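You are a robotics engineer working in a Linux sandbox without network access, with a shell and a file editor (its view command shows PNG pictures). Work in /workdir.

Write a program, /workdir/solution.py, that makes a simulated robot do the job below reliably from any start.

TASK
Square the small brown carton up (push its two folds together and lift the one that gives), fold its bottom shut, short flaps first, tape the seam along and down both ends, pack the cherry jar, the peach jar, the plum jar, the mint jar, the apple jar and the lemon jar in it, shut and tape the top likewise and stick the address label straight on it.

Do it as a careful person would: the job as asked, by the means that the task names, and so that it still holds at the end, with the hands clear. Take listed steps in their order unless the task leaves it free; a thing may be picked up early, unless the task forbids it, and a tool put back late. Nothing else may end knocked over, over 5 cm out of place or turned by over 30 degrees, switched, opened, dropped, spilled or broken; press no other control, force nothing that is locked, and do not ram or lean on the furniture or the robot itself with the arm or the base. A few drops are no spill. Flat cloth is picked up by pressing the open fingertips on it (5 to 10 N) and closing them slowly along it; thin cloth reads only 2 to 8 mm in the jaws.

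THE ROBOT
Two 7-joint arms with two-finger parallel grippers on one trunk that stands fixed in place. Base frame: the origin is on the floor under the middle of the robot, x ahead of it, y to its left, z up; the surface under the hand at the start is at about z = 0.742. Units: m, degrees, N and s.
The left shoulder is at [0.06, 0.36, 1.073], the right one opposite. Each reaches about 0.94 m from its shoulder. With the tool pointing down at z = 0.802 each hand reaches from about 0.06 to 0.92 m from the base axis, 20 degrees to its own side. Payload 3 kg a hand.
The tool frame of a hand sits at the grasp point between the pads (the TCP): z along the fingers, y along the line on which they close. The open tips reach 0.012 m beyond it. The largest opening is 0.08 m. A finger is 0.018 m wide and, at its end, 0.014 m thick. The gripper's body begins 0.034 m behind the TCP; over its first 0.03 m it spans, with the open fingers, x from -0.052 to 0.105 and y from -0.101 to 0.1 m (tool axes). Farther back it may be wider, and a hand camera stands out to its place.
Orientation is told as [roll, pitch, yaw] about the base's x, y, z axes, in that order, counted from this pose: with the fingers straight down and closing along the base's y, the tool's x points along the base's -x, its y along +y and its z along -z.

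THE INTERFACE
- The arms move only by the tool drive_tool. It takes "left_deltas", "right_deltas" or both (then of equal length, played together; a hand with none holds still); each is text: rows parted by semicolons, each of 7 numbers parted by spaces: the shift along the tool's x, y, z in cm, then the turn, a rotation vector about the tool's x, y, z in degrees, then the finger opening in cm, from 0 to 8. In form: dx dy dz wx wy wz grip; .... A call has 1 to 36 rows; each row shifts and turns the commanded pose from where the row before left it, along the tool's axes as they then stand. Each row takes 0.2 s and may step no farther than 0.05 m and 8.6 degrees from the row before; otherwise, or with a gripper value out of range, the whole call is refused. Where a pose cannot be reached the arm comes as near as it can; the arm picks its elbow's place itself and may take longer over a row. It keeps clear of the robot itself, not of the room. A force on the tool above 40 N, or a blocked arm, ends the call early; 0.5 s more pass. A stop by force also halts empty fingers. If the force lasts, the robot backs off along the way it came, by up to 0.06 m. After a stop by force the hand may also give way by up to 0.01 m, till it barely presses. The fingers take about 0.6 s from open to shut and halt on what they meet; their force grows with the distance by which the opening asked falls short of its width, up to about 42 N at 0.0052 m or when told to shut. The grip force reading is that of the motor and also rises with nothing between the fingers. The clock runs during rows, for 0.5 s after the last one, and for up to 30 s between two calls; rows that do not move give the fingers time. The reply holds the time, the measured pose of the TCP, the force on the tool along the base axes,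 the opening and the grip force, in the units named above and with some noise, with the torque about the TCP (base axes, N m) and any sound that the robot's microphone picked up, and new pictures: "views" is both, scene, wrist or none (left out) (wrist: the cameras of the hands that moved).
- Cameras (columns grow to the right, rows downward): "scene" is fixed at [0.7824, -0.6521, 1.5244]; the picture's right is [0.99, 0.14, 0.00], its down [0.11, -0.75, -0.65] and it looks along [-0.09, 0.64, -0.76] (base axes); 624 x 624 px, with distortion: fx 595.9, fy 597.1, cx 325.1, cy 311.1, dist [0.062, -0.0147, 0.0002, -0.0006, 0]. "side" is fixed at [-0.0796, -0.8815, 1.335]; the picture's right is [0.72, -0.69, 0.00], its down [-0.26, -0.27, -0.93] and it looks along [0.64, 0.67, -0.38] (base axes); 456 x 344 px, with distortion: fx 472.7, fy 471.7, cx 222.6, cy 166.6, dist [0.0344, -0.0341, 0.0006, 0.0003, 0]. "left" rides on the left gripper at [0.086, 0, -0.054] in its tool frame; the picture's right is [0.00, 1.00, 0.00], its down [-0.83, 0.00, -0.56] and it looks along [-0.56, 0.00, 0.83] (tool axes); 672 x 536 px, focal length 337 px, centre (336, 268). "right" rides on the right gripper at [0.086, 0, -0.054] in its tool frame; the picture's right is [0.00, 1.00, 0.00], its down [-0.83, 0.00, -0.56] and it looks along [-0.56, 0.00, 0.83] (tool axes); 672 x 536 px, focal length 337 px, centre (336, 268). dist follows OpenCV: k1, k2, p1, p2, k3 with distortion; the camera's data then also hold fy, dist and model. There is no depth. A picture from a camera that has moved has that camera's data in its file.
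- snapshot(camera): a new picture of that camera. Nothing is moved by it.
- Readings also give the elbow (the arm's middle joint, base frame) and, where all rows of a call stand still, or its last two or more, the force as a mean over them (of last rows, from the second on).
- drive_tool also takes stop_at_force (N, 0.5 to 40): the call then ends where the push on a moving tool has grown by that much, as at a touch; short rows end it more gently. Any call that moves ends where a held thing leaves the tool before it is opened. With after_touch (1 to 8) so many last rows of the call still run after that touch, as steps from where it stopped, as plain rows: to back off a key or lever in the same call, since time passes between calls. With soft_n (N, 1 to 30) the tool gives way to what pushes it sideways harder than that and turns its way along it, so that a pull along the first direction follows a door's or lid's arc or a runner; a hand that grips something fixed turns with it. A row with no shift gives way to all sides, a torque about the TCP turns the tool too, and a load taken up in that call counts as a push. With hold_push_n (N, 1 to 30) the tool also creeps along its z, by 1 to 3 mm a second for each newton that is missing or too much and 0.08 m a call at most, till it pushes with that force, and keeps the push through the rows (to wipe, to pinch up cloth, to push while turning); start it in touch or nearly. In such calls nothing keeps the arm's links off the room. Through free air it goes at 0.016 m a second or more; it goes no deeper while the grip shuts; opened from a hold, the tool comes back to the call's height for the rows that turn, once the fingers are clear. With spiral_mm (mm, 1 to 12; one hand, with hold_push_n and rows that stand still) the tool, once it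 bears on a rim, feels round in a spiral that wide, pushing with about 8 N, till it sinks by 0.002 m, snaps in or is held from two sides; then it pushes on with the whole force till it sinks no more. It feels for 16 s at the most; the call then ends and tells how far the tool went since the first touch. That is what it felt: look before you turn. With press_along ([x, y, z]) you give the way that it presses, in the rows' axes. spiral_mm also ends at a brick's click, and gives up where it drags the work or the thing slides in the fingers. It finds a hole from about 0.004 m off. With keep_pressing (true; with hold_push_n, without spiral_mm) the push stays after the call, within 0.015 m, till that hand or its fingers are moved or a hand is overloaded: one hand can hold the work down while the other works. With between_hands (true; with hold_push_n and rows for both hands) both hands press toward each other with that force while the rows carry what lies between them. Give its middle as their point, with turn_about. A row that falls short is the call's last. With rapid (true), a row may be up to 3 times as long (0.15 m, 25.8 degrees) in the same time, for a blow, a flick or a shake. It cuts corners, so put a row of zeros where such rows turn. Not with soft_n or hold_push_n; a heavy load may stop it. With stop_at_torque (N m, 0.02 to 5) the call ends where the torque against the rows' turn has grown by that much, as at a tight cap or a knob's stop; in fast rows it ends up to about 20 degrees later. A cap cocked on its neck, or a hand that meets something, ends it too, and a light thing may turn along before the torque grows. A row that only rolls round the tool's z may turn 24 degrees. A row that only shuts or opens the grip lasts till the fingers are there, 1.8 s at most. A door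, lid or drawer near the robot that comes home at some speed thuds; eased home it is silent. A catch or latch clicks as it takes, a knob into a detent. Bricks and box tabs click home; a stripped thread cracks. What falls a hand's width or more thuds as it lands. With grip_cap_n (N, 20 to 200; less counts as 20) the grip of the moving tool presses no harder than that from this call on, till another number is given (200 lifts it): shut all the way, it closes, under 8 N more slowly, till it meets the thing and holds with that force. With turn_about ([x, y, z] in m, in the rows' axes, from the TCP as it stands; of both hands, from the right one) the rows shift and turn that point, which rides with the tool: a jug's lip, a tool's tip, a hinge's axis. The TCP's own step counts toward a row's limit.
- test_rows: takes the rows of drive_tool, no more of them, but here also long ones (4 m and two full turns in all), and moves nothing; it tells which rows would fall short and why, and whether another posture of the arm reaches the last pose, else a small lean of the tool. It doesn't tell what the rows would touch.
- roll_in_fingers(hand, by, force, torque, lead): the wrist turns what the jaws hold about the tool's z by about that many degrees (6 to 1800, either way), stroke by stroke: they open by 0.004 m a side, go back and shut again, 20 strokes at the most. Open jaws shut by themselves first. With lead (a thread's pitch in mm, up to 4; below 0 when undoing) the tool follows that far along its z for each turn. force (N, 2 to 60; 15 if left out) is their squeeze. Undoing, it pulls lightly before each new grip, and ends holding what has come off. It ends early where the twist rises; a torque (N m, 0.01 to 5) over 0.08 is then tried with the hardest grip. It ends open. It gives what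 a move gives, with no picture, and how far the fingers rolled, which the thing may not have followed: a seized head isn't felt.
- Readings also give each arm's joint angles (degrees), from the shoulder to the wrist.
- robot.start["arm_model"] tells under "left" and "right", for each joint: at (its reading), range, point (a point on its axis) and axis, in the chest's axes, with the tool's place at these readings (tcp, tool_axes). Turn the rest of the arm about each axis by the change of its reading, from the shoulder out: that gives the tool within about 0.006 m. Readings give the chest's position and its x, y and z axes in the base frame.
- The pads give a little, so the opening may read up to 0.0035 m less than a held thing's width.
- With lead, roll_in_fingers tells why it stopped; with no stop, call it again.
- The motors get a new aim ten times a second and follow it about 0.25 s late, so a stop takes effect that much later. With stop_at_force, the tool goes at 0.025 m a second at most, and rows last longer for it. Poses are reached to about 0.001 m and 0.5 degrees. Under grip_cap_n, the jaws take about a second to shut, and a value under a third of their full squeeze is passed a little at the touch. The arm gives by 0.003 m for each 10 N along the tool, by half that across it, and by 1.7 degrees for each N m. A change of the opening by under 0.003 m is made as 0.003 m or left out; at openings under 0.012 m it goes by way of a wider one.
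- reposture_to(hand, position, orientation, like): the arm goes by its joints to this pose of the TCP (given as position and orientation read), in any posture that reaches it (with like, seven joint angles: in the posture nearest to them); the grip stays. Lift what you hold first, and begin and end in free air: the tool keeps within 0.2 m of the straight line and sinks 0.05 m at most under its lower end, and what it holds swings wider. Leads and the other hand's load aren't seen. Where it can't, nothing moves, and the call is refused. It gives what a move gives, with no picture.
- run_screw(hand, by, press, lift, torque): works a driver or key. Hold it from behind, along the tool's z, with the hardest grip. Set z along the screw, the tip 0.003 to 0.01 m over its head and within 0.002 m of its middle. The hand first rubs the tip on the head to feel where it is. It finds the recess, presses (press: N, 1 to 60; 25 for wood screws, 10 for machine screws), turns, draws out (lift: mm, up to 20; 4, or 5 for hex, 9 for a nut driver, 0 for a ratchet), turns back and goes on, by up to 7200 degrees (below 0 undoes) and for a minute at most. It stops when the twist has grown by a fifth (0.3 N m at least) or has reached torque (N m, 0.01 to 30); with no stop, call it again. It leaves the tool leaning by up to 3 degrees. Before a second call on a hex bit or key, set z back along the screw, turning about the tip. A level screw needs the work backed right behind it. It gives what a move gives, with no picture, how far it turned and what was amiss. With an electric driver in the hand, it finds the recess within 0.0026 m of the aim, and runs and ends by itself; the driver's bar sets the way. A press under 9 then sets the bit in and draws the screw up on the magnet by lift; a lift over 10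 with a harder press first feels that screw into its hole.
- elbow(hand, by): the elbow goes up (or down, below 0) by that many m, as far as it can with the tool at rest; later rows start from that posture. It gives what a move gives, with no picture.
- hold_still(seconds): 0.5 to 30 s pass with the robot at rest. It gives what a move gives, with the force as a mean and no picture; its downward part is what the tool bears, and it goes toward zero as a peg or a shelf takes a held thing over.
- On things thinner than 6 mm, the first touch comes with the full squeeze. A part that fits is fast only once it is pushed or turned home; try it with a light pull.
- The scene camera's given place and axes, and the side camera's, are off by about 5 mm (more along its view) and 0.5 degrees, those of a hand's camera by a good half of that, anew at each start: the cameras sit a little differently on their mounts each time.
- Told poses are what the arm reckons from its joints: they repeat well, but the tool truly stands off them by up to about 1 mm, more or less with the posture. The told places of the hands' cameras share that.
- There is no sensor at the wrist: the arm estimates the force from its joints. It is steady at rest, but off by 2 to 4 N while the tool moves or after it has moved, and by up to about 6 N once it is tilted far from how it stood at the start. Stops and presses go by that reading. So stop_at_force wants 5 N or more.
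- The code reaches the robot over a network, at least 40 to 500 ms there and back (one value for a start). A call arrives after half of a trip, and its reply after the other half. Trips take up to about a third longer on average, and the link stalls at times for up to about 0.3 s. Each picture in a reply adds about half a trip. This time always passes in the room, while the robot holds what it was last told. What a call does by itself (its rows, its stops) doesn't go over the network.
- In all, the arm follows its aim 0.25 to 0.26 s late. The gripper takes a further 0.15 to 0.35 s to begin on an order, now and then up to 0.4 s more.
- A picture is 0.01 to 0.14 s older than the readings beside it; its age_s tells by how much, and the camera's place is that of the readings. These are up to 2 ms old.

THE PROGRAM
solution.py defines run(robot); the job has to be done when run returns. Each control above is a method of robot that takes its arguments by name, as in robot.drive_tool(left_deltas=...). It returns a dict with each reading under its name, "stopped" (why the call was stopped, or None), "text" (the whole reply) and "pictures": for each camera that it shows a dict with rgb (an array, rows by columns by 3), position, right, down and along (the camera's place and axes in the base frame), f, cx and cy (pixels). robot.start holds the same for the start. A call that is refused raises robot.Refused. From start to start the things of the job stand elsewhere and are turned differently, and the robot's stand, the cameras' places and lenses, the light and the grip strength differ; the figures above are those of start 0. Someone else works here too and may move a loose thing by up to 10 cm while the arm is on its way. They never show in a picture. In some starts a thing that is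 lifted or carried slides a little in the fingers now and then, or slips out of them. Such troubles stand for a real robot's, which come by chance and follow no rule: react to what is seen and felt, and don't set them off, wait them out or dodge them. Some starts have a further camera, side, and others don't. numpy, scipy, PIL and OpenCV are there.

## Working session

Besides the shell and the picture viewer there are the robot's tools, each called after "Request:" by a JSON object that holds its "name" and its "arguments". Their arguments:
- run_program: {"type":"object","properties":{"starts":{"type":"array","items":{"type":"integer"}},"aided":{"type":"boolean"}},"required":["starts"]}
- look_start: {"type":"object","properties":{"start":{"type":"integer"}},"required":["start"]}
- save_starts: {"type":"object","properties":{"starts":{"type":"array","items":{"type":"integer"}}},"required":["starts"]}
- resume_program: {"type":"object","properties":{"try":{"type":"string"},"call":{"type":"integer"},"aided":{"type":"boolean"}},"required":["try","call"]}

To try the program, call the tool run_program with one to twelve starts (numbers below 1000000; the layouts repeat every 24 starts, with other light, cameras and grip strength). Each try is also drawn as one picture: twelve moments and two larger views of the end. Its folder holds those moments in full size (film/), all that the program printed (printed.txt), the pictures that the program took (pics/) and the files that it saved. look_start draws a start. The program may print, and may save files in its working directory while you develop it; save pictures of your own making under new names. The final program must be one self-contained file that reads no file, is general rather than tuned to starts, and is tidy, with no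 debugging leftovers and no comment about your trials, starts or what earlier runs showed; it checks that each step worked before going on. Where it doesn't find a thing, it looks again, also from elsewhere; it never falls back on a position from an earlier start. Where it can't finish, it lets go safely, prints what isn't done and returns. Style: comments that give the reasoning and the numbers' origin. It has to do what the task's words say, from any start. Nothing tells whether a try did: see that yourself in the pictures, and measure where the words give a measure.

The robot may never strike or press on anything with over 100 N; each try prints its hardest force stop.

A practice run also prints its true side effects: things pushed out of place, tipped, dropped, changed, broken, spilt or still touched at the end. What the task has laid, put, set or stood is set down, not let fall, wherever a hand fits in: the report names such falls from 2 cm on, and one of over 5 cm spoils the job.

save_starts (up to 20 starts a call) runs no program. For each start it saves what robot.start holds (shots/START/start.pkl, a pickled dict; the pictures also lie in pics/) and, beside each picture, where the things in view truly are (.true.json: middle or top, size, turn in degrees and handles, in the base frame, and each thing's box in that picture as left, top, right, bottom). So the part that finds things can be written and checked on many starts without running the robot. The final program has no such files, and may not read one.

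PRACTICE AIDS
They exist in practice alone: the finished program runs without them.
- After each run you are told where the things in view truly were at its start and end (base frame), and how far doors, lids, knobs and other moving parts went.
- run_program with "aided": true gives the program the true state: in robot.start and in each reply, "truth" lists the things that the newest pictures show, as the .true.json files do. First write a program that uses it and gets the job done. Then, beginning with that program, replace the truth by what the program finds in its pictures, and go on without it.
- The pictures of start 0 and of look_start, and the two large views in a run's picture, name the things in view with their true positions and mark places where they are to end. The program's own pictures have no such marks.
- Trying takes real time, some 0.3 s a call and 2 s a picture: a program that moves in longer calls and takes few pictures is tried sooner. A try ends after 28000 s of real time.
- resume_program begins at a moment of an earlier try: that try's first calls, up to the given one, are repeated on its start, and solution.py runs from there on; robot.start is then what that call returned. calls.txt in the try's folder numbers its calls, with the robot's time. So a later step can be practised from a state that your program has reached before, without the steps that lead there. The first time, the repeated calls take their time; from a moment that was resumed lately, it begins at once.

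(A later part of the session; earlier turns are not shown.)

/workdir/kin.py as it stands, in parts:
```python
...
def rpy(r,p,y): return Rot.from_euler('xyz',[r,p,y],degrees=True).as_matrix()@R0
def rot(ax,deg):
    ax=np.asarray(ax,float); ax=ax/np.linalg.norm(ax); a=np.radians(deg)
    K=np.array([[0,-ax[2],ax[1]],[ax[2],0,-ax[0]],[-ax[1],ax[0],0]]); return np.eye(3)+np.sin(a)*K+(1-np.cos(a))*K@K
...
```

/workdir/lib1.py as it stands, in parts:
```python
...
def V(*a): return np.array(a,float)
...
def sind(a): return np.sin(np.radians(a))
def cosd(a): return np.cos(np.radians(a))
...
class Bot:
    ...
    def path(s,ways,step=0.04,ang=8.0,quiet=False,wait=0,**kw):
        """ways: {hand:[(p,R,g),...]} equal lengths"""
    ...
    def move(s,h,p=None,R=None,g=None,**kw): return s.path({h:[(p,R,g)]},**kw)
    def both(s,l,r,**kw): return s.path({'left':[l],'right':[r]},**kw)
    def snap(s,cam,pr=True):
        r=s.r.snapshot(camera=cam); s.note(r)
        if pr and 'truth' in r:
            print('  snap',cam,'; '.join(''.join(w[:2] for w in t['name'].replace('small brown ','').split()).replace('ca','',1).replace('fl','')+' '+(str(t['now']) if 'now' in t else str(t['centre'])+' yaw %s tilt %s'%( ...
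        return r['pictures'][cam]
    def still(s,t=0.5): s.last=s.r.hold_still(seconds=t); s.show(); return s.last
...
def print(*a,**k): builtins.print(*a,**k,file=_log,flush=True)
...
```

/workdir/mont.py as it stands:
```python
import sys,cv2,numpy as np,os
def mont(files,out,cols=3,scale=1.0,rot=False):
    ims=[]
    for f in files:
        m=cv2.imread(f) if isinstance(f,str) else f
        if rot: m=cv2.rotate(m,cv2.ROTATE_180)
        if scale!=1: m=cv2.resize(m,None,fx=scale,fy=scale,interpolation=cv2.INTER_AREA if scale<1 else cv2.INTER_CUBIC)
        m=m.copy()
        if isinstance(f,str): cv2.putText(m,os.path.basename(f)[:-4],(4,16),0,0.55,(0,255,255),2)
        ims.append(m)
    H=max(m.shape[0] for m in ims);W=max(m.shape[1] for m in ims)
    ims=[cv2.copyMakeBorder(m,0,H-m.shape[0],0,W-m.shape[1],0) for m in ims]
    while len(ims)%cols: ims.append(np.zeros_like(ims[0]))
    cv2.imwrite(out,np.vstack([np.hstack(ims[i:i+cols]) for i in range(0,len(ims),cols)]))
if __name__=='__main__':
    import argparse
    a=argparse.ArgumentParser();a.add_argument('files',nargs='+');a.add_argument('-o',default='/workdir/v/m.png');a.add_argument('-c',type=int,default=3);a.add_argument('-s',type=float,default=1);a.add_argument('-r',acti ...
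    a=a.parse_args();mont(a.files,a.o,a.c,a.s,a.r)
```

Request:
{"name": "resume_program", "arguments": {"try": "019_start0", "call": 67, "aided": true}}

```text
start 0: the program ran to its end; ended at 185 s after 16 calls; force stops 0; side effects: none; picture: runs/020_start0/film.png
truly, at the start (base frame, m): small brown carton middle [0.71, 0.045, 0.744], turned -90.0 degrees; cherry jar middle [0.645, 0.215, 0.77], turned -105.0 degrees; small brown carton inside top [0.67, 0.045, 0.82], turned -90.0 degrees; peach jar middle [0.736, 0.18, 0.77], turned -87.0 degrees; plum jar middle [0.809, 0.215, 0.77], turned -91.0 degrees; mint jar middle [0.636, -0.4, 0.77], turned -87.0 degrees; apple jar middle [0.667, -0.257, 0.77], turned -166.0 degrees; lemon jar middle [0.897, -0.303, 0.77], turned -11.0 degrees; address label middle [0.76, -0.395, 0.817], turned -90.0 degrees; small brown carton left bottom flap middle [0.63, 0.075, 0.75], turned to 0.0 degrees (shut 90.0, open 0.0); small brown carton front bottom flap middle [0.626, 0.045, 0.744], turned to 0.0 degrees (shut 90.0, open 0.0); small brown carton right bottom flap middle [0.63, -0.135, 0.746], turned to -0.0 degrees (shut 90.0, open 0.0); small brown carton back bottom flap middle [0.626, -0.105, 0.753], turned to 0.0 degrees (shut 90.0, open 0.0); small brown carton left wall middle [0.71, 0.075, 0.75], turned to 2.0 degrees (shut 90.0, open 0.0); label feeder middle [0.786, -0.395, 0.779], turned -90.0 degrees; small brown carton right wall middle [0.71, -0.135, 0.746], turned to 2.0 degrees (shut 90.0, open 0.0)
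truly, at the end (base frame, m): small brown carton middle [0.58, 0.01, 0.863], turned -90.0 degrees; cherry jar middle [0.584, 0.4, 0.77], turned -105.0 degrees; small brown carton inside top [0.657, 0.01, 0.903], turned -90.0 degrees; peach jar middle [0.661, 0.41, 0.77], turned -117.0 degrees; plum jar middle [0.585, 0.252, 0.77], turned -91.0 degrees; mint jar middle [0.681, -0.55, 0.77], turned -87.0 degrees; apple jar middle [0.6, -0.55, 0.77], turned -166.0 degrees; lemon jar middle [0.897, -0.303, 0.77], turned -11.0 degrees; address label middle [0.76, -0.395, 0.817], turned -90.0 degrees; small brown carton back bottom flap middle [0.701, -0.084, 0.947], turned to -0.0 degrees (shut 90.0, open 0.0); small brown carton left bottom flap middle [0.641, 0.069, 0.943], turned to 0.3 degrees (shut 90.0, open 0.0); small brown carton front bottom flap middle [0.58, 0.01, 0.947], turned to 0.1 degrees (shut 90.0, open 0.0); small brown carton right bottom flap middle [0.639, -0.143, 0.943], turned to 0.0 degrees (shut 90.0, open 0.0); small brown carton back wall middle [0.701, -0.084, 0.863], turned to 129.0 degrees (shut 90.0, open 0.0); small brown carton left wall middle [0.641, 0.069, 0.863], turned to 51.0 degrees (shut 90.0, open 0.0); small brown carton right wall middle [0.639, -0.144, 0.863], turned to 51.0 degrees (shut 90.0, open 0.0)
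truly, parts that move: small brown carton left bottom flap turns from 90 (shut) to 0 (open) degrees: 0 at the start, 0 to 0.3 on the way, 0.3 at the end; small brown carton front bottom flap turns from 90 (shut) to 0 (open) degrees: 0 at the start, 0 to 0.1 on the way, 0.1 at the end; small brown carton right bottom flap turns from 90 (shut) to 0 (open) degrees: -0 at the start, -0 to -0 on the way, 0 at the end; small brown carton back bottom flap turns from 90 (shut) to 0 (open) degrees: 0 at the start, -1.8 to 0 on the way, -0 at the end; small brown carton left wall turns from 90 (shut) to 0 (open) degrees: 2 at the start, 2 to 52.1 on the way, 51 at the end; small brown carton right wall turns from 90 (shut) to 0 (open) degrees: 2 at the start, 2 to 52.1 on the way, 51 at the end; small brown carton back wall turns from 90 (shut) to 0 (open) degrees: 145 at the start, 127.9 to 145 on the way, 129 at the end; small brown carton right top flap turns from 90 (shut) to 0 (open) degrees: 0 at the start, 0 to 0 on the way, 0 at the end
```

```bash
cd /workdir; W=170 ./lg; python3 mont.py runs/020_start0/pics/*.png -c 3 -s 0.7
```

```text
/workdir/runs/020_start0
   r [0.5496, -0.4005, 0.9994] [0.1, -0.3, 0.2] F [-0.8, 0.1, -1.4] T [-0.1, 0.06, 0.03] g 0.08 0.0 [-8, -4, 3, 135, 0, 49, -5]  
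   l [0.5203, -0.0192, 0.8355] [90.0, 0.0, -80.0] F [4.8, 0.3, 2.3] T [-0.61, 0.53, 0.15] g 0.0502 0.1 [46, 41, 11, 122, -116, 89, 71]  
  snap left  [0.676, 0.04, 0.744] yaw -90.0 tilt 0; babo 0.0; frbo 0.1; lebo 0.3; ribo 0.0; bawa 145.0; lewa 35.0; riwa 35.0
   l [0.5718, -0.019, 0.8346] [89.8, 0.2, -80.2] F [4.4, 1.5, 1.8] T [-0.3, 0.54, -0.01] g 0.0502 0.1 [44, 43, 8, 116, -120, 84, 69]  
   l [0.5719, -0.0193, 0.8347] [89.9, 0.1, -80.3] F [4.5, 1.3, 1.7] T [-0.3, 0.5, -0.01] g 0.0034 25.6 [44, 43, 8, 116, -120, 84, 69]  
  snap scene  [0.676, 0.039, 0.744] yaw -90.0 tilt 0; babo -0.1; frbo 0.1; lebo 0.3; ribo 0.0; bawa 144.6; lewa 35.4; riwa 35.4
   l [0.7002, -0.0207, 0.9898] [-0.1, 10.0, -90.2] F [-0.9, 0.8, -1.9] T [-0.01, -0.12, -0.03] g 0.0034 25.8 [18, 49, 26, 59, -27, 82, -48]  
  snap scene  [0.58, 0.009, 0.881] yaw -90.0 tilt 88; babo -1.8; lebo 0.3; bawa 127.9; frbo 0.1; ribo 0.0; lewa 52.1; riwa 52.1
  snap side  [0.58, 0.01, 0.882] yaw -90.0 tilt 88; babo -1.8; lebo 0.3; bawa 127.9; frbo 0.1; ribo 0.0; lewa 52.1; riwa 52.1
   l [0.7007, -0.0199, 0.9691] [0.0, 9.7, -90.2] F [-0.8, 3.0, 2.0] T [-0.35, -0.03, 0.03] g 0.0034 25.6 [18, 49, 25, 62, -27, 79, -47]  
  snap scene  [0.58, 0.01, 0.864] yaw -90.0 tilt 90; babo -0.2; lebo 0.3; bawa 128.4; frbo 0.1; ribo 0.0; lewa 51.6; riwa 51.6
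   l [0.7, -0.0196, 0.9683] [-0.2, 10.1, -90.1] F [-0.9, 0.8, -1.0] T [-0.01, 0.02, -0.06] g 0.0496 0.0 [18, 49, 25, 62, -27, 80, -47]  
   l [0.7008, -0.0201, 1.0804] [-0.2, 9.9, -90.1] F [0.4, 0.3, -1.4] T [0.14, 0.16, 0.12] g 0.0496 0.0 [22, 50, 24, 43, -26, 96, -52]  
  snap scene  [0.58, 0.01, 0.863] yaw -90.0 tilt 90; babo -0.0; lebo 0.3; frbo 0.1; ribo 0.0; bawa 129.0; lewa 51.0; riwa 51.0
  snap side  [0.58, 0.01, 0.863] yaw -90.0 tilt 90; babo -0.0; lebo 0.3; frbo 0.1; ribo 0.0; bawa 129.0; lewa 51.0; riwa 51.0
  snap left  [0.58, 0.01, 0.863] yaw -90.0 tilt 90; babo -0.0; lebo 0.3; frbo 0.1; ribo 0.0; bawa 129.0; lewa 51.0; riwa 51.0
```

View /workdir/v/m.png

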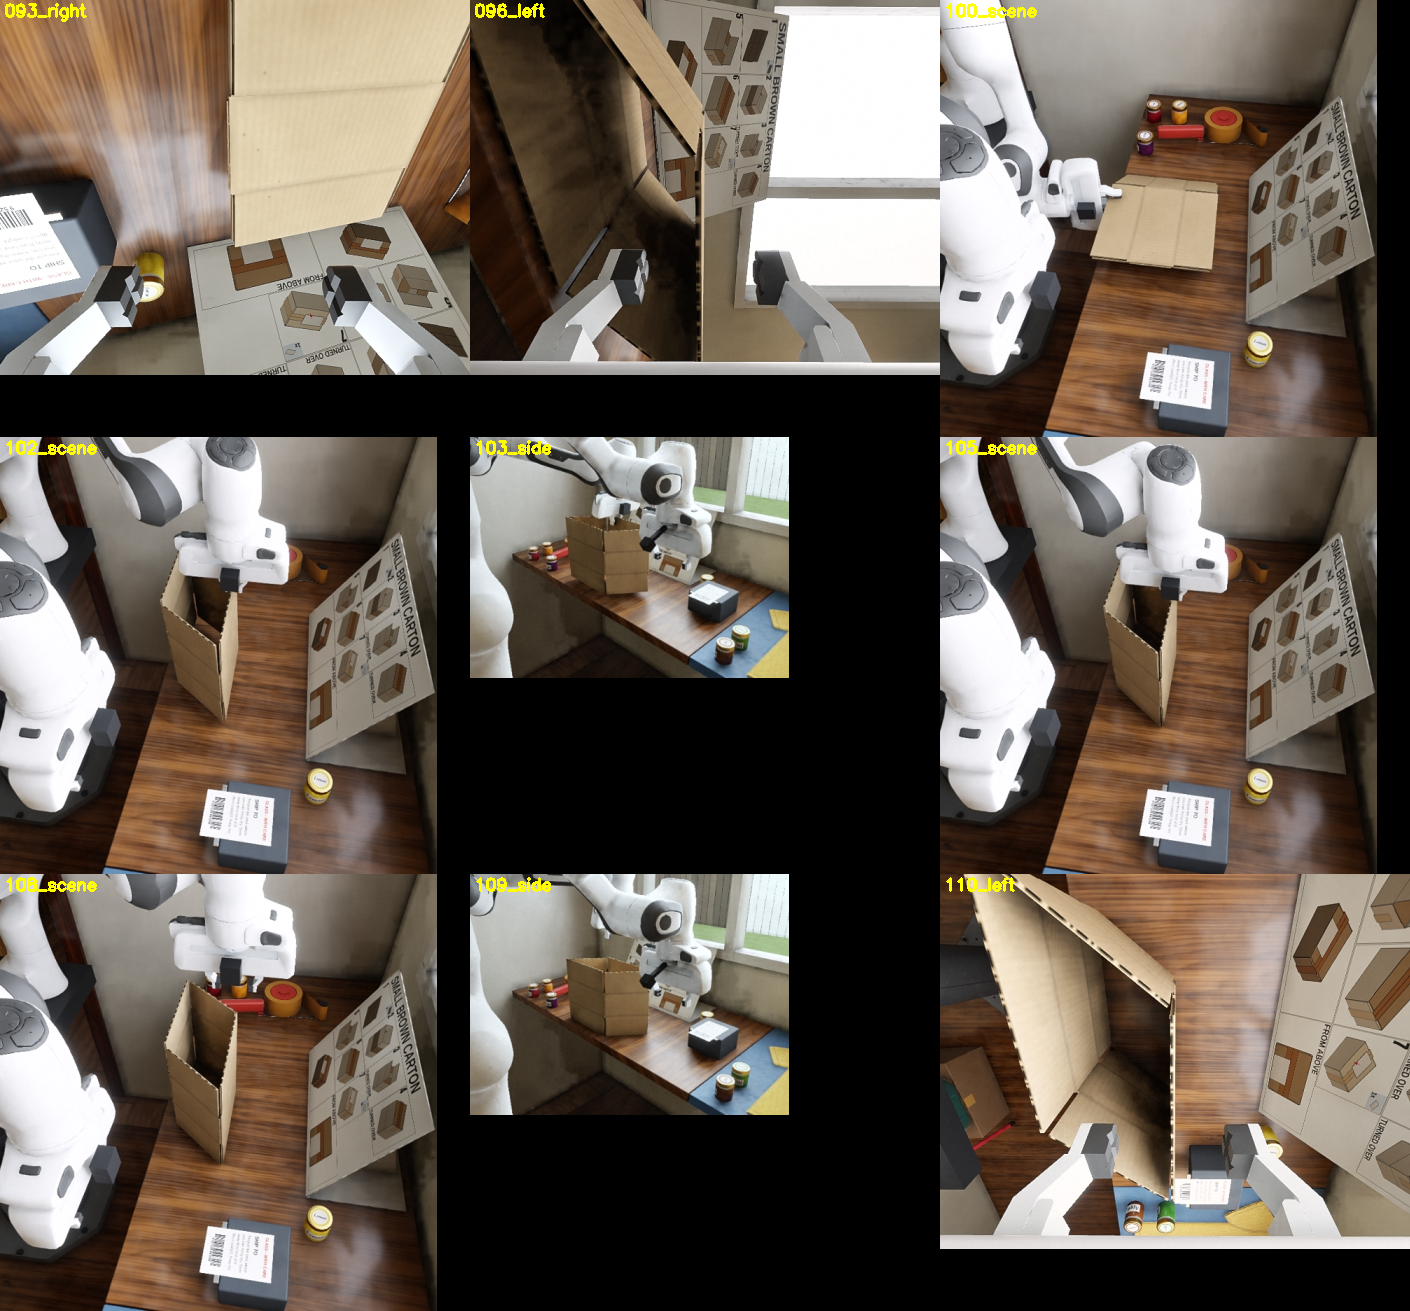

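```bash
cd /workdir
tail -1 runs/020_start0/calls.txt
cat > solution.py <<'EOF'
import sys; sys.path.insert(0,'/workdir')
from lib1 import *
def run(robot):
    b=Bot(robot)
    cl=V(0.641,0.069,0.905); cr=V(0.639,-0.144,0.905)
    R=rpy(0,0,-39); n=R[:,1]; t=np.cross(n,Z)
    def pose(c,s,ang,g,up=0.058):
        Q=rot(t,s*ang)
        return (c+Q@Z*up,Q@R,g)
    b.both(pose(cl,1,0,4,0.15),pose(cr,-1,0,4,0.15))
    b.both(pose(cl,1,0,4),pose(cr,-1,0,4),step=0.025)
    b.both(pose(cl,1,0,0),pose(cr,-1,0,0),grip_cap_n=25)
    b.snap('scene')
    for a0,a1 in ((0,10),(10,25),(25,45)):
        w=np.arange(a0+5,a1+1,5)
        b.path({'left':[pose(cl,1,-a,0) for a in w],'right':[pose(cr,-1,-a,0) for a in w]},wait=1); b.snap('scene')
        if b.last['stopped']: break
    b.both((None,None,8),(None,None,8)); b.snap('scene')
    b.both(pose(cl,1,-a1,8,0.13),pose(cr,-1,-a1,8,0.13)); b.snap('scene')
EOF
python3 -c "
from kin import *
R=rpy(0,0,-39); n=R[:,1]; t=np.cross(n,Z); print(n, rot(t,-30)@Z)"
```

```text
83 185.1 s snapshot
[0.62932039 0.77714596 0.        ] [0.3146602  0.38857298 0.8660254 ]
```

Request:
{"name": "resume_program", "arguments": {"try": "020_start0", "call": 83, "aided": true}}

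```text
start 0: the program ran to its end; ended at 202 s after 14 calls; force stops 0; side effects: none; picture: runs/021_start0/film.png
truly, at the start (base frame, m): small brown carton middle [0.71, 0.045, 0.744], turned -90.0 degrees; cherry jar middle [0.645, 0.215, 0.77], turned -105.0 degrees; small brown carton inside top [0.67, 0.045, 0.82], turned -90.0 degrees; peach jar middle [0.736, 0.18, 0.77], turned -87.0 degrees; plum jar middle [0.809, 0.215, 0.77], turned -91.0 degrees; mint jar middle [0.636, -0.4, 0.77], turned -87.0 degrees; apple jar middle [0.667, -0.257, 0.77], turned -166.0 degrees; lemon jar middle [0.897, -0.303, 0.77], turned -11.0 degrees; address label middle [0.76, -0.395, 0.817], turned -90.0 degrees; small brown carton left bottom flap middle [0.63, 0.075, 0.75], turned to 0.0 degrees (shut 90.0, open 0.0); small brown carton front bottom flap middle [0.626, 0.045, 0.744], turned to 0.0 degrees (shut 90.0, open 0.0); small brown carton right bottom flap middle [0.63, -0.135, 0.746], turned to -0.0 degrees (shut 90.0, open 0.0); small brown carton back bottom flap middle [0.626, -0.105, 0.753], turned to 0.0 degrees (shut 90.0, open 0.0); small brown carton left wall middle [0.71, 0.075, 0.75], turned to 2.0 degrees (shut 90.0, open 0.0); label feeder middle [0.786, -0.395, 0.779], turned -90.0 degrees; small brown carton right wall middle [0.71, -0.135, 0.746], turned to 2.0 degrees (shut 90.0, open 0.0)
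truly, at the end (base frame, m): small brown carton middle [0.578, 0.013, 0.863], turned -94.0 degrees; cherry jar middle [0.584, 0.4, 0.77], turned -105.0 degrees; small brown carton inside top [0.655, 0.008, 0.903], turned -94.0 degrees; peach jar middle [0.661, 0.41, 0.77], turned -117.0 degrees; plum jar middle [0.585, 0.252, 0.77], turned -91.0 degrees; mint jar middle [0.681, -0.55, 0.77], turned -87.0 degrees; apple jar middle [0.6, -0.55, 0.77], turned -166.0 degrees; lemon jar middle [0.897, -0.303, 0.77], turned -11.0 degrees; address label middle [0.76, -0.395, 0.817], turned -90.0 degrees; small brown carton left bottom flap middle [0.654, 0.081, 0.941], turned to -20.1 degrees (shut 90.0, open 0.0); small brown carton right bottom flap middle [0.621, -0.152, 0.941], turned to -19.8 degrees (shut 90.0, open 0.0); small brown carton left wall middle [0.645, 0.071, 0.863], turned to 53.3 degrees (shut 90.0, open 0.0); small brown carton right wall middle [0.63, -0.142, 0.863], turned to 53.3 degrees (shut 90.0, open 0.0); small brown carton back bottom flap middle [0.697, -0.084, 0.947], turned to -0.0 degrees (shut 90.0, open 0.0); small brown carton front bottom flap middle [0.578, 0.013, 0.947], turned to 0.1 degrees (shut 90.0, open 0.0); small brown carton back wall middle [0.697, -0.084, 0.863], turned to 126.7 degrees (shut 90.0, open 0.0)
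truly, parts that move: small brown carton left bottom flap turns from 90 (shut) to 0 (open) degrees: 0 at the start, -44.7 to 0.3 on the way, -20.1 at the end; small brown carton front bottom flap turns from 90 (shut) to 0 (open) degrees: 0 at the start, 0 to 0.1 on the way, 0.1 at the end; small brown carton right bottom flap turns from 90 (shut) to 0 (open) degrees: -0 at the start, -44.3 to -0 on the way, -19.8 at the end; small brown carton back bottom flap turns from 90 (shut) to 0 (open) degrees: 0 at the start, -1.8 to 0 on the way, -0 at the end; small brown carton left wall turns from 90 (shut) to 0 (open) degrees: 2 at the start, 2 to 53.3 on the way, 53.3 at the end; small brown carton right wall turns from 90 (shut) to 0 (open) degrees: 2 at the start, 2 to 53.3 on the way, 53.3 at the end; small brown carton left top flap turns from 90 (shut) to 0 (open) degrees: 0 at the start, 0 to 0 on the way, 0 at the end; small brown carton front top flap turns from 90 (shut) to 0 (open) degrees: 0 at the start, 0 to 0 on the way, 0 at the end
```

```bash
cd /workdir; W=170 ./lg
```

```text
/workdir/runs/021_start0
   l [0.641, 0.0677, 1.0545] [-0.2, -0.1, -38.9] F [-1.5, 1.3, 0.4] T [-0.1, -0.1, 0.02] g 0.0397 0.1 [4, 20, 26, 96, -9, 66, -6]  
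   r [0.64, -0.1455, 1.0551] [-0.3, 0.1, -39.0] F [-0.3, 2.7, -1.4] T [-0.38, 0.07, -0.04] g 0.04 0.1 [7, 13, 14, 104, -4, 64, 62]  
   l [0.6409, 0.0689, 0.962] [-0.2, -0.1, -38.9] F [-0.7, -0.1, -0.8] T [0.18, 0.05, -0.03] g 0.0397 0.1 [5, 26, 24, 102, -12, 55, -5]  
   r [0.6395, -0.1447, 0.9629] [-0.3, 0.1, -39.0] F [-1.1, 0.4, -2.4] T [0.0, -0.04, 0.03] g 0.04 0.0 [8, 19, 13, 110, -6, 52, 63]  
   l [0.6409, 0.0691, 0.9621] [-0.1, -0.1, -38.9] F [-0.8, 0.0, -0.8] T [0.16, 0.0, -0.05] g 0.0034 25.4 [5, 26, 24, 102, -12, 55, -5]  
   r [0.6395, -0.1444, 0.9629] [-0.2, 0.1, -38.9] F [-1.1, 0.4, -2.4] T [0.06, -0.03, 0.07] g 0.0034 25.0 [8, 19, 13, 110, -6, 52, 63]  
  snap scene  [0.58, 0.009, 0.863] yaw -90.0 tilt 90; lebo -0.1; ribo 0.0; babo -0.0; frbo 0.1; lewa 51.0; riwa 51.0; bawa 129.0
   l [0.6472, 0.0757, 0.962] [-9.8, -0.1, -39.2] F [-1.3, 0.0, -0.1] T [0.08, -0.01, 0.13] g 0.0034 25.6 [0, 28, 27, 99, -3, 58, -13]  
   r [0.6336, -0.1517, 0.9623] [9.7, 0.1, -39.0] F [-2.2, 0.7, -2.9] T [0.0, -0.1, -0.05] g 0.0034 25.2 [4, 15, 15, 119, 2, 38, 56]  
  snap scene  [0.58, 0.009, 0.864] yaw -90.0 tilt 90; lebo -9.3; ribo -9.2; frbo 0.1; babo -0.0; lewa 51.0; riwa 51.0; bawa 129.0
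   l [0.6566, 0.0867, 0.9574] [-24.9, -0.2, -39.1] F [0.0, -1.2, 0.5] T [0.2, -0.03, 0.16] g 0.0034 25.9 [-6, 34, 31, 94, 8, 65, -22]  
   r [0.6237, -0.1633, 0.9581] [24.6, 0.1, -39.1] F [-1.6, 2.9, -3.3] T [-0.03, 0.03, 0.06] g 0.0034 25.4 [-4, 11, 23, 130, 25, 21, 35]  
  snap scene  [0.58, 0.009, 0.863] yaw -90.0 tilt 90; lebo -24.2; ribo -24.1; lewa 51.3; riwa 51.3; frbo 0.1; babo -0.0; bawa 128.7
   l [0.6667, 0.1005, 0.946] [-45.0, -0.2, -38.8] F [-0.6, -2.7, 1.3] T [0.51, -0.13, 0.49] g 0.0034 25.1 [-13, 44, 34, 84, 18, 77, -29]  
   r [0.6131, -0.1759, 0.9465] [44.6, -0.1, -38.8] F [-2.7, 0.5, -1.3] T [0.22, -0.3, -0.01] g 0.0034 25.7 [-27, 15, 48, 131, 86, 13, -27]  
  snap scene  [0.579, 0.009, 0.863] yaw -90.0 tilt 90; lebo -44.6; ribo -44.3; lewa 51.8; riwa 51.8; frbo 0.1; babo -0.0; bawa 128.2
   l [0.6672, 0.1011, 0.9458] [-45.1, -0.2, -38.9] F [-0.5, 1.8, -0.9] T [0.19, 0.04, 0.44] g 0.08 0.1 [-13, 45, 34, 84, 18, 77, -30]  
   r [0.6136, -0.177, 0.9463] [44.7, 0.0, -39.2] F [-2.7, -2.6, -3.3] T [0.3, -0.35, -0.1] g 0.08 0.0 [-27, 15, 48, 131, 87, 13, -27]  
  snap scene  [0.578, 0.013, 0.863] yaw -94.0 tilt 90; lebo -20.1; ribo -19.8; lewa 53.3; riwa 53.3; babo -0.0; frbo 0.1; bawa 126.7
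   l [0.6987, 0.1408, 0.9963] [-45.1, -0.2, -38.9] F [0.2, 1.0, -0.3] T [0.22, 0.1, 0.12] g 0.08 0.0 [-14, 46, 33, 72, 17, 87, -28]  
   r [0.582, -0.216, 0.9974] [44.7, -0.1, -39.1] F [-0.8, -4.2, -3.2] T [0.39, -0.28, 0.17] g 0.08 0.1 [-32, -3, 46, 140, 83, 27, -19]  
  snap scene  [0.578, 0.013, 0.863] yaw -94.0 tilt 90; lebo -20.1; ribo -19.8; lewa 53.3; riwa 53.3; babo -0.0; frbo 0.1; bawa 126.7
```

```bash
cd /workdir
cat > solution.py <<'EOF'
import sys; sys.path.insert(0,'/workdir')
from lib1 import *
def run(robot):
    b=Bot(robot)
    cl=V(0.641,0.069,0.905); cr=V(0.639,-0.144,0.905)
    def pose(c,s,ang,g,up=0.058,ph=51):
        R=rpy(0,0,ph-90); n=R[:,1]; t=np.cross(n,Z)
        Q=rot(t,s*ang)
        return (c+Q@Z*up,Q@R,g)
    b.both(pose(cl,1,0,4,0.15),pose(cr,-1,0,4,0.15),quiet=True)
    b.both(pose(cl,1,0,4),pose(cr,-1,0,4),step=0.025,quiet=True)
    b.both(pose(cl,1,0,0),pose(cr,-1,0,0),grip_cap_n=25,quiet=True)
    w=np.arange(5,21,5)
    b.path({'left':[pose(cl,1,-a,0) for a in w],'right':[pose(cr,-1,-a,0) for a in w]},wait=1,quiet=True)
    p0=51
    for top in (120,150):
        w=np.arange(p0+5,top+1,5)
        b.path({'left':[pose(cl,1,-20,0,ph=p) for p in w],'right':[pose(cr,-1,-20,0,ph=p) for p in w]},wait=1); b.snap('scene')
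        b.still(2)
        p0=top*0.55
        w=np.arange(top-5,p0-1,-5)
        b.path({'left':[pose(cl,1,-20,0,ph=p) for p in w],'right':[pose(cr,-1,-20,0,ph=p) for p in w]},wait=1)
        b.move('right',g=7); b.snap('scene')
        b.move('right',g=0); b.snap('scene')
EOF
```

```text
(no output)
```

Request:
{"name": "resume_program", "arguments": {"try": "020_start0", "call": 83, "aided": true}}

```text
start 0: the program ran to its end; ended at 225 s after 20 calls; force stops 0; side effects: gift carton left bottom is still touched; gift carton right bottom is still touched; picture: runs/022_start0/film.png
truly, at the start (base frame, m): small brown carton middle [0.71, 0.045, 0.744], turned -90.0 degrees; cherry jar middle [0.645, 0.215, 0.77], turned -105.0 degrees; small brown carton inside top [0.67, 0.045, 0.82], turned -90.0 degrees; peach jar middle [0.736, 0.18, 0.77], turned -87.0 degrees; plum jar middle [0.809, 0.215, 0.77], turned -91.0 degrees; mint jar middle [0.636, -0.4, 0.77], turned -87.0 degrees; apple jar middle [0.667, -0.257, 0.77], turned -166.0 degrees; lemon jar middle [0.897, -0.303, 0.77], turned -11.0 degrees; address label middle [0.76, -0.395, 0.817], turned -90.0 degrees; small brown carton left bottom flap middle [0.63, 0.075, 0.75], turned to 0.0 degrees (shut 90.0, open 0.0); small brown carton front bottom flap middle [0.626, 0.045, 0.744], turned to 0.0 degrees (shut 90.0, open 0.0); small brown carton right bottom flap middle [0.63, -0.135, 0.746], turned to -0.0 degrees (shut 90.0, open 0.0); small brown carton back bottom flap middle [0.626, -0.105, 0.753], turned to 0.0 degrees (shut 90.0, open 0.0); small brown carton left wall middle [0.71, 0.075, 0.75], turned to 2.0 degrees (shut 90.0, open 0.0); label feeder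 middle [0.786, -0.395, 0.779], turned -90.0 degrees; small brown carton right wall middle [0.71, -0.135, 0.746], turned to 2.0 degrees (shut 90.0, open 0.0)
truly, at the end (base frame, m): small brown carton middle [0.559, -0.036, 0.871], turned -92.0 degrees; cherry jar middle [0.584, 0.4, 0.77], turned -105.0 degrees; small brown carton inside top [0.636, -0.036, 0.909], turned -92.0 degrees; peach jar middle [0.661, 0.41, 0.77], turned -117.0 degrees; plum jar middle [0.585, 0.252, 0.77], turned -91.0 degrees; mint jar middle [0.681, -0.55, 0.77], turned -87.0 degrees; apple jar middle [0.6, -0.55, 0.77], turned -166.0 degrees; lemon jar middle [0.897, -0.303, 0.77], turned -11.0 degrees; address label middle [0.76, -0.395, 0.817], turned -90.0 degrees; small brown carton right bottom flap middle [0.632, -0.16, 0.953], turned to -22.4 degrees (shut 90.0, open 0.0); small brown carton left bottom flap middle [0.641, 0.08, 0.942], turned to -17.4 degrees (shut 90.0, open 0.0); small brown carton right wall middle [0.632, -0.149, 0.875], turned to 86.7 degrees (shut 90.0, open 0.0); small brown carton left wall middle [0.639, 0.064, 0.865], turned to 86.7 degrees (shut 90.0, open 0.0); small brown carton back bottom flap middle [0.714, -0.045, 0.952], turned to -0.0 degrees (shut 90.0, open 0.0); small brown carton front bottom flap middle [0.561, -0.032, 0.955], turned to 0.1 degrees (shut 90.0, open 0.0); small brown carton back wall middle [0.712, -0.049, 0.868], turned to 93.3 degrees (shut 90.0, open 0.0)
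truly, parts that move: small brown carton left bottom flap turns from 90 (shut) to 0 (open) degrees: 0 at the start, -19.6 to 0.3 on the way, -17.4 at the end; small brown carton front bottom flap turns from 90 (shut) to 0 (open) degrees: 0 at the start, 0 to 0.1 on the way, 0.1 at the end; small brown carton right bottom flap turns from 90 (shut) to 0 (open) degrees: -0 at the start, -22.5 to -0 on the way, -22.4 at the end; small brown carton back bottom flap turns from 90 (shut) to 0 (open) degrees: 0 at the start, 0 to 0 on the way, -0 at the end; small brown carton left wall turns from 90 (shut) to 0 (open) degrees: 2 at the start, 2 to 135 on the way, 86.7 at the end; small brown carton right wall turns from 90 (shut) to 0 (open) degrees: 2 at the start, 2 to 135 on the way, 86.7 at the end; small brown carton back wall turns from 90 (shut) to 0 (open) degrees: 129 at the start, 45 to 129.1 on the way, 93.3 at the end; small brown carton right top flap turns from 90 (shut) to 0 (open) degrees: 0 at the start, 0 to 0 on the way, 0 at the end
```

```bash
cd /workdir; W=170 ./lg
```

```text
/workdir/runs/022_start0
   l [0.6329, 0.0863, 0.9598] [-20.0, -0.2, 25.6] F [0.1, -1.5, 1.0] T [0.23, 0.24, 0.2] g 0.0034 25.7 [4, 18, 20, 119, 14, 30, 37]  
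   r [0.6474, -0.1614, 0.9603] [19.9, 0.1, 25.6] F [-2.2, 1.2, -1.8] T [-0.04, -0.19, -0.26] g 0.0034 25.6 [-12, 24, 29, 107, 10, 56, -16]  
  snap scene  [0.57, -0.07, 0.863] yaw -91.0 tilt 90; lebo -19.6; ribo -19.5; lewa 116.5; riwa 116.5; babo -0.0; frbo 0.1; bawa 63.5
   l [0.6328, 0.0862, 0.9598] [-20.0, -0.2, 25.5] F [0.1, -1.2, 1.3] T [0.26, 0.19, 0.21] g 0.0034 25.7 [4, 18, 20, 119, 14, 30, 37]  
   r [0.6474, -0.1616, 0.9603] [19.9, 0.1, 25.5] F [-2.4, 0.9, -2.1] T [-0.05, -0.17, -0.28] g 0.0034 25.2 [-12, 24, 29, 107, 10, 56, -16]  
   l [0.6483, 0.0868, 0.9601] [-19.9, -0.2, -20.3] F [-0.7, 0.7, 0.0] T [-0.08, -0.12, 0.15] g 0.0034 25.2 [-5, 27, 29, 104, 9, 52, -5]  
   r [0.6324, -0.1629, 0.9603] [19.5, 0.1, -20.3] F [-2.6, 1.1, -3.3] T [-0.03, -0.21, -0.15] g 0.0034 25.4 [-7, 14, 24, 122, 18, 34, 22]  
   r [0.6326, -0.1631, 0.9603] [19.8, 0.3, -20.3] F [-2.3, -0.8, -2.7] T [0.09, -0.18, -0.11] g 0.0701 0.2 [-7, 14, 24, 122, 18, 34, 22]  
  snap scene  [0.566, -0.015, 0.873] yaw -90.0 tilt 92; ribo -8.2; lebo -14.3; riwa 70.4; lewa 70.4; frbo 0.1; babo -0.0; bawa 109.6
   r [0.6324, -0.1622, 0.9601] [19.8, 0.1, -20.1] F [-1.7, 2.6, -2.7] T [-0.22, -0.12, -0.17] g 0.0034 42.5 [-7, 14, 24, 123, 18, 34, 22]  
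  snap scene  [0.564, -0.014, 0.868] yaw -92.0 tilt 91; ribo -21.5; lebo -17.8; riwa 71.6; lewa 71.6; babo -0.0; frbo 0.1; bawa 108.4
   l [0.6239, 0.0782, 0.9603] [-19.6, 0.2, 55.1] F [-3.7, -2.5, -0.4] T [-0.06, 0.33, -0.39] g 0.0053 27.7 [17, 15, 10, 123, 2, 22, 79]  
   r [0.6567, -0.1552, 0.9618] [19.8, 0.0, 54.8] F [3.8, 3.0, -1.5] T [-0.11, -0.16, -0.67] g 0.0053 27.5 [-10, 31, 30, 95, 1, 70, -38]  
  snap scene  [0.586, -0.097, 0.868] yaw -89.0 tilt 88; ribo -20.9; lebo -16.0; riwa 135.0; babo -0.0; frbo 0.1; lewa 135.0; bawa 45.0
   l [0.6239, 0.0782, 0.9603] [-19.6, 0.2, 55.1] F [-3.7, -2.4, -0.2] T [-0.04, 0.32, -0.4] g 0.0053 26.5 [17, 15, 10, 123, 2, 22, 79]  
   r [0.6567, -0.1552, 0.9618] [19.8, 0.0, 54.8] F [3.8, 3.1, -1.7] T [-0.12, -0.14, -0.66] g 0.0056 27.6 [-10, 31, 30, 95, 1, 70, -38]  
   l [0.6437, 0.0874, 0.961] [-20.2, -0.3, -5.0] F [-1.3, 0.8, 1.0] T [0.03, -0.37, 0.18] g 0.0034 23.6 [-3, 23, 26, 110, 13, 44, 7]  
   r [0.6371, -0.163, 0.9612] [19.7, 0.3, -5.3] F [0.5, -1.3, -3.3] T [0.3, 0.32, -0.05] g 0.0034 23.0 [-8, 17, 25, 118, 18, 42, 8]  
   r [0.6369, -0.163, 0.962] [19.9, -0.1, -5.3] F [0.2, -3.6, -3.7] T [0.52, 0.02, -0.09] g 0.0704 0.0 [-8, 17, 25, 118, 18, 41, 7]  
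  snap scene  [0.559, -0.034, 0.873] yaw -92.0 tilt 91; ribo -9.4; lebo -15.5; riwa 86.6; lewa 86.6; frbo 0.1; babo -0.0; rito 0.0
   r [0.637, -0.163, 0.9609] [20.0, 0.1, -5.5] F [0.0, -0.2, -4.9] T [0.36, -0.03, -0.2] g 0.0034 41.9 [-8, 17, 25, 118, 18, 41, 7]  
  snap scene  [0.558, -0.036, 0.871] yaw -92.0 tilt 91; ribo -22.5; lebo -17.4; riwa 86.6; lewa 86.6; babo -0.0; frbo 0.1; bawa 93.4
```

```bash
cd /workdir
tail -4 runs/022_start0/calls.txt
cat > solution.py <<'EOF'
import sys; sys.path.insert(0,'/workdir')
from lib1 import *
def run(robot):
    b=Bot(robot)
    b.both((None,None,8),(None,None,8),quiet=True)
    b.both((b.cmd['left'][0]+V(0,0.03,0.09),None,8),(b.cmd['right'][0]+V(0,-0.03,0.09),None,8),quiet=True); b.snap('scene')
    T=b.T
    cl=V(*T['carton left wall']['centre']); cr=V(*T['carton right wall']['centre']); print(cl,cr); print(T['carton']); print(T['carton left bottom flap'])
    cl[2]=cr[2]=0.905
    yaw=T['carton']['yaw']+90; ph=T['carton left wall']['now']
    def pose(c,s,ang,g,up=0.058):
        R=rpy(0,0,ph-90+yaw); n=R[:,1]; t=np.cross(n,Z)
        Q=rot(t,s*ang)
        return (c+Q@Z*up,Q@R,g)
    b.path({'left':[pose(cl,1,-12,6,0.13),pose(cl,1,-12,6),pose(cl,1,-12,0),pose(cl,1,-25,0)]},step=0.025,grip_cap_n=40)
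    b.snap('scene')
    Rc=rot(Z,ph-90+yaw); a=Rc@Y; e=Rc@X
    RR=Rc@rot(X,15)@rpy(0,20,0); tip=V(0,0.014,0.012)
    def at(al,s=0.05):
        p=cr-a*0.003+a*s*sind(al)+Z*(s*cosd(al)+0.003*sind(al))-e*0.012
        return (p-RR@V(0,np.interp(al,[30,100],[0.014,-0.014]),0.012),RR,0)
    b.path({'right':[(at(-40)[0]+Z*0.08,RR,0),at(-40)]})
    b.still(1)
    for top in (60,90,110):
        b.path({'right':[at(x) for x in np.arange(-20,top+1,10)]},wait=2); b.snap('right')
        b.path({'right':[at(top-5)]},wait=2)
        b.path({'right':[at(x) for x in np.arange(top-10,-21,-10)]},wait=2); b.snap('right')
EOF
```

```text
100 221.5 s drive_tool
101 221.8 s snapshot
102 225.1 s drive_tool
103 225.2 s snapshot
```

Request:
{"name": "resume_program", "arguments": {"try": "022_start0", "call": 101, "aided": true}}

```text
start 0: the program ran to its end; ended at 257 s after 22 calls; force stops 0; side effects: gift carton left bottom is still touched; picture: runs/023_start0/film.png
truly, at the start (base frame, m): small brown carton middle [0.71, 0.045, 0.744], turned -90.0 degrees; cherry jar middle [0.645, 0.215, 0.77], turned -105.0 degrees; small brown carton inside top [0.67, 0.045, 0.82], turned -90.0 degrees; peach jar middle [0.736, 0.18, 0.77], turned -87.0 degrees; plum jar middle [0.809, 0.215, 0.77], turned -91.0 degrees; mint jar middle [0.636, -0.4, 0.77], turned -87.0 degrees; apple jar middle [0.667, -0.257, 0.77], turned -166.0 degrees; lemon jar middle [0.897, -0.303, 0.77], turned -11.0 degrees; address label middle [0.76, -0.395, 0.817], turned -90.0 degrees; small brown carton left bottom flap middle [0.63, 0.075, 0.75], turned to 0.0 degrees (shut 90.0, open 0.0); small brown carton front bottom flap middle [0.626, 0.045, 0.744], turned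 to 0.0 degrees (shut 90.0, open 0.0); small brown carton right bottom flap middle [0.63, -0.135, 0.746], turned to -0.0 degrees (shut 90.0, open 0.0); small brown carton back bottom flap middle [0.626, -0.105, 0.753], turned to 0.0 degrees (shut 90.0, open 0.0); small brown carton left wall middle [0.71, 0.075, 0.75], turned to 2.0 degrees (shut 90.0, open 0.0); label feeder middle [0.786, -0.395, 0.779], turned -90.0 degrees; small brown carton right wall middle [0.71, -0.135, 0.746], turned to 2.0 degrees (shut 90.0, open 0.0)
truly, at the end (base frame, m): small brown carton middle [0.557, -0.027, 0.876], turned -94.0 degrees; cherry jar middle [0.584, 0.4, 0.77], turned -105.0 degrees; small brown carton inside top [0.634, -0.028, 0.916], turned -94.0 degrees; peach jar middle [0.661, 0.41, 0.77], turned -117.0 degrees; plum jar middle [0.585, 0.252, 0.77], turned -91.0 degrees; mint jar middle [0.681, -0.55, 0.77], turned -87.0 degrees; apple jar middle [0.6, -0.55, 0.77], turned -166.0 degrees; lemon jar middle [0.897, -0.303, 0.77], turned -11.0 degrees; address label middle [0.76, -0.395, 0.817], turned -90.0 degrees; small brown carton left bottom flap middle [0.643, 0.091, 0.94], turned to -17.7 degrees (shut 90.0, open 0.0); small brown carton right bottom flap middle [0.63, -0.103, 0.947], turned to 57.3 degrees (shut 90.0, open 0.0); small brown carton right wall middle [0.626, -0.142, 0.889], turned to 87.4 degrees (shut 90.0, open 0.0); small brown carton left wall middle [0.641, 0.07, 0.864], turned to 87.4 degrees (shut 90.0, open 0.0); small brown carton front bottom flap middle [0.558, -0.018, 0.96], turned to 0.2 degrees (shut 90.0, open 0.0); small brown carton back bottom flap middle [0.711, -0.035, 0.96], turned to -1.4 degrees (shut 90.0, open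 0.0); small brown carton right top flap middle [0.625, -0.151, 0.81], turned to 0.0 degrees (shut 90.0, open 0.0)
truly, parts that move: small brown carton left bottom flap turns from 90 (shut) to 0 (open) degrees: 0 at the start, -22.7 to 0.3 on the way, -17.7 at the end; small brown carton front bottom flap turns from 90 (shut) to 0 (open) degrees: 0 at the start, 0 to 0.2 on the way, 0.2 at the end; small brown carton right bottom flap turns from 90 (shut) to 0 (open) degrees: -0 at the start, -21.5 to 107.2 on the way, 57.3 at the end; small brown carton back bottom flap turns from 90 (shut) to 0 (open) degrees: 0 at the start, -5.2 to 0 on the way, -1.4 at the end; small brown carton left wall turns from 90 (shut) to 0 (open) degrees: 2 at the start, 2 to 135 on the way, 87.4 at the end; small brown carton right wall turns from 90 (shut) to 0 (open) degrees: 2 at the start, 2 to 135 on the way, 87.4 at the end; small brown carton back wall turns from 90 (shut) to 0 (open) degrees: 129 at the start, 45 to 129.1 on the way, 92.7 at the end; small brown carton right top flap turns from 90 (shut) to 0 (open) degrees: 0 at the start, 0 to 0 on the way, 0 at the end
```

```bash
cd /workdir; W=250 ./lg
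```

```text
/workdir/runs/023_start0
  snap scene  [0.557, -0.023, 0.863] yaw -93.0 tilt 90; lebo -7.8; ribo -9.4; lewa 86.2; frbo 0.1; riwa 86.2; babo -0.0; bawa 93.8
[0.64  0.074 0.863] [ 0.628 -0.139  0.863]
{'name': 'small brown carton', 'centre': [0.557, -0.023, 0.863], 'size': [0.21, 0.091, 0.004], 'yaw': -93.0, 'tilt': 90, 'foot_top_z': [0.818, 0.909]}
{'name': 'small brown carton left bottom flap', 'centre': [0.641, 0.079, 0.943], 'handles': [[0.665, 0.08, 0.973]], 'moves': 'turns', 'axis': [0.99, -0.12, 0.0], 'pivot': [0.64, 0.074, 0.905], 'now': -7.8, 'shut_open': [90.0, 0.0]}
   l [0.6428, 0.0978, 0.9584] [-24.8, 0.0, -6.6] F [0.0, 1.8, -0.6] T [0.01, -0.14, 0.07] g 0.0034 42.3 [-10, 24, 32, 111, 17, 44, 1]  
  snap scene  [0.558, -0.029, 0.886] yaw -92.0 tilt 91; lebo -13.1; ribo -9.4; lewa 85.9; frbo 0.1; babo -0.0; riwa 85.9; bawa 94.1
   r [0.6145, -0.1901, 0.9483] [15.9, 19.6, -1.3] F [0.3, 0.0, -0.7] T [0.02, 0.12, 0.01] g 0.0381 0.0 [-11, 24, 25, 107, 12, 67, 11]  
   l [0.6431, 0.0988, 0.9577] [-24.5, 0.0, -6.6] F [-0.4, 1.5, 0.2] T [0.31, -0.06, -0.07] g 0.0034 42.3 [-10, 24, 32, 111, 17, 44, 1]  
   r [0.6147, -0.1901, 0.9489] [15.8, 19.4, -1.4] F [-0.1, 1.5, -0.3] T [-0.13, 0.05, 0.02] g 0.0003 0.1 [-11, 24, 24, 107, 12, 67, 11]  
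   r [0.6248, -0.1063, 0.9435] [15.7, 19.5, -1.4] F [-2.0, -4.8, 1.1] T [-0.2, -0.04, 0.01] g 0.0 0.1 [-4, 30, 26, 100, 10, 66, 19]  
  snap right  [0.562, -0.018, 0.864] yaw -92.0 tilt 90; lebo -21.3; ribo 59.1; riwa 85.4; lewa 85.4; frbo 0.1; babo -3.0; bawa 94.6
   r [0.6237, -0.1083, 0.946] [15.8, 19.6, -1.3] F [-1.1, -1.6, -0.8] T [-0.12, 0.03, -0.03] g 0.0 0.0 [-4, 29, 26, 100, 10, 66, 19]  
   r [0.6161, -0.1749, 0.9576] [15.9, 19.6, -1.3] F [-1.5, -0.6, -0.7] T [-0.03, 0.13, -0.13] g 0.0003 0.1 [-9, 24, 24, 105, 12, 68, 12]  
  snap right  [0.56, -0.028, 0.878] yaw -92.0 tilt 91; lebo -16.5; ribo 29.9; riwa 85.2; lewa 85.2; frbo 0.1; rito 0.0; babo -1.5
   r [0.6285, -0.0907, 0.9282] [15.3, 19.1, -1.6] F [-4.1, -15.9, 12.7] T [-0.12, 0.09, -0.17] g 0.0 32.8 [-2, 32, 25, 98, 10, 64, 20]  
  snap right  [0.566, -0.015, 0.863] yaw -91.0 tilt 90; lebo -19.4; ribo 79.0; riwa 86.7; lewa 86.7; frbo 0.1; babo -5.2; bawa 93.3
   r [0.6274, -0.0902, 0.9284] [15.5, 19.2, -1.4] F [-0.9, -9.2, 4.3] T [-0.07, 0.12, -0.1] g 0.0 32.7 [-2, 32, 25, 98, 10, 64, 20]  
   r [0.6163, -0.1744, 0.9578] [16.1, 19.4, -1.2] F [0.5, 0.4, -0.4] T [-0.16, 0.23, 0.06] g 0.0 32.7 [-9, 23, 24, 106, 12, 68, 12]  
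  snap right  [0.558, -0.028, 0.878] yaw -93.0 tilt 90; lebo -16.9; ribo 42.5; riwa 86.6; lewa 86.6; frbo 0.1; rito 0.0; babo -1.5
   r [0.6276, -0.0867, 0.9117] [15.6, 19.1, -1.5] F [-1.4, -5.6, 11.1] T [-0.31, 0.14, 0.08] g 0.0 32.8 [-2, 34, 26, 99, 9, 62, 21]  
  snap right  [0.562, -0.019, 0.863] yaw -92.0 tilt 90; lebo -21.9; ribo 106.7; riwa 87.3; lewa 87.3; frbo 0.1; babo -1.4; bawa 92.7
   r [0.6268, -0.0828, 0.9111] [15.9, 19.4, -1.2] F [-0.8, -1.2, 2.2] T [-0.11, 0.16, 0.05] g 0.0 32.8 [-2, 34, 26, 98, 9, 62, 21]  
   r [0.6158, -0.1748, 0.9578] [16.1, 19.4, -1.2] F [0.1, 1.7, -1.8] T [-0.15, 0.07, 0.01] g 0.0 32.7 [-10, 24, 25, 106, 12, 67, 12]  
  snap right  [0.557, -0.027, 0.876] yaw -94.0 tilt 90; lebo -17.7; ribo 57.3; riwa 87.4; lewa 87.4; frbo 0.2; babo -1.4; rito 0.0
```

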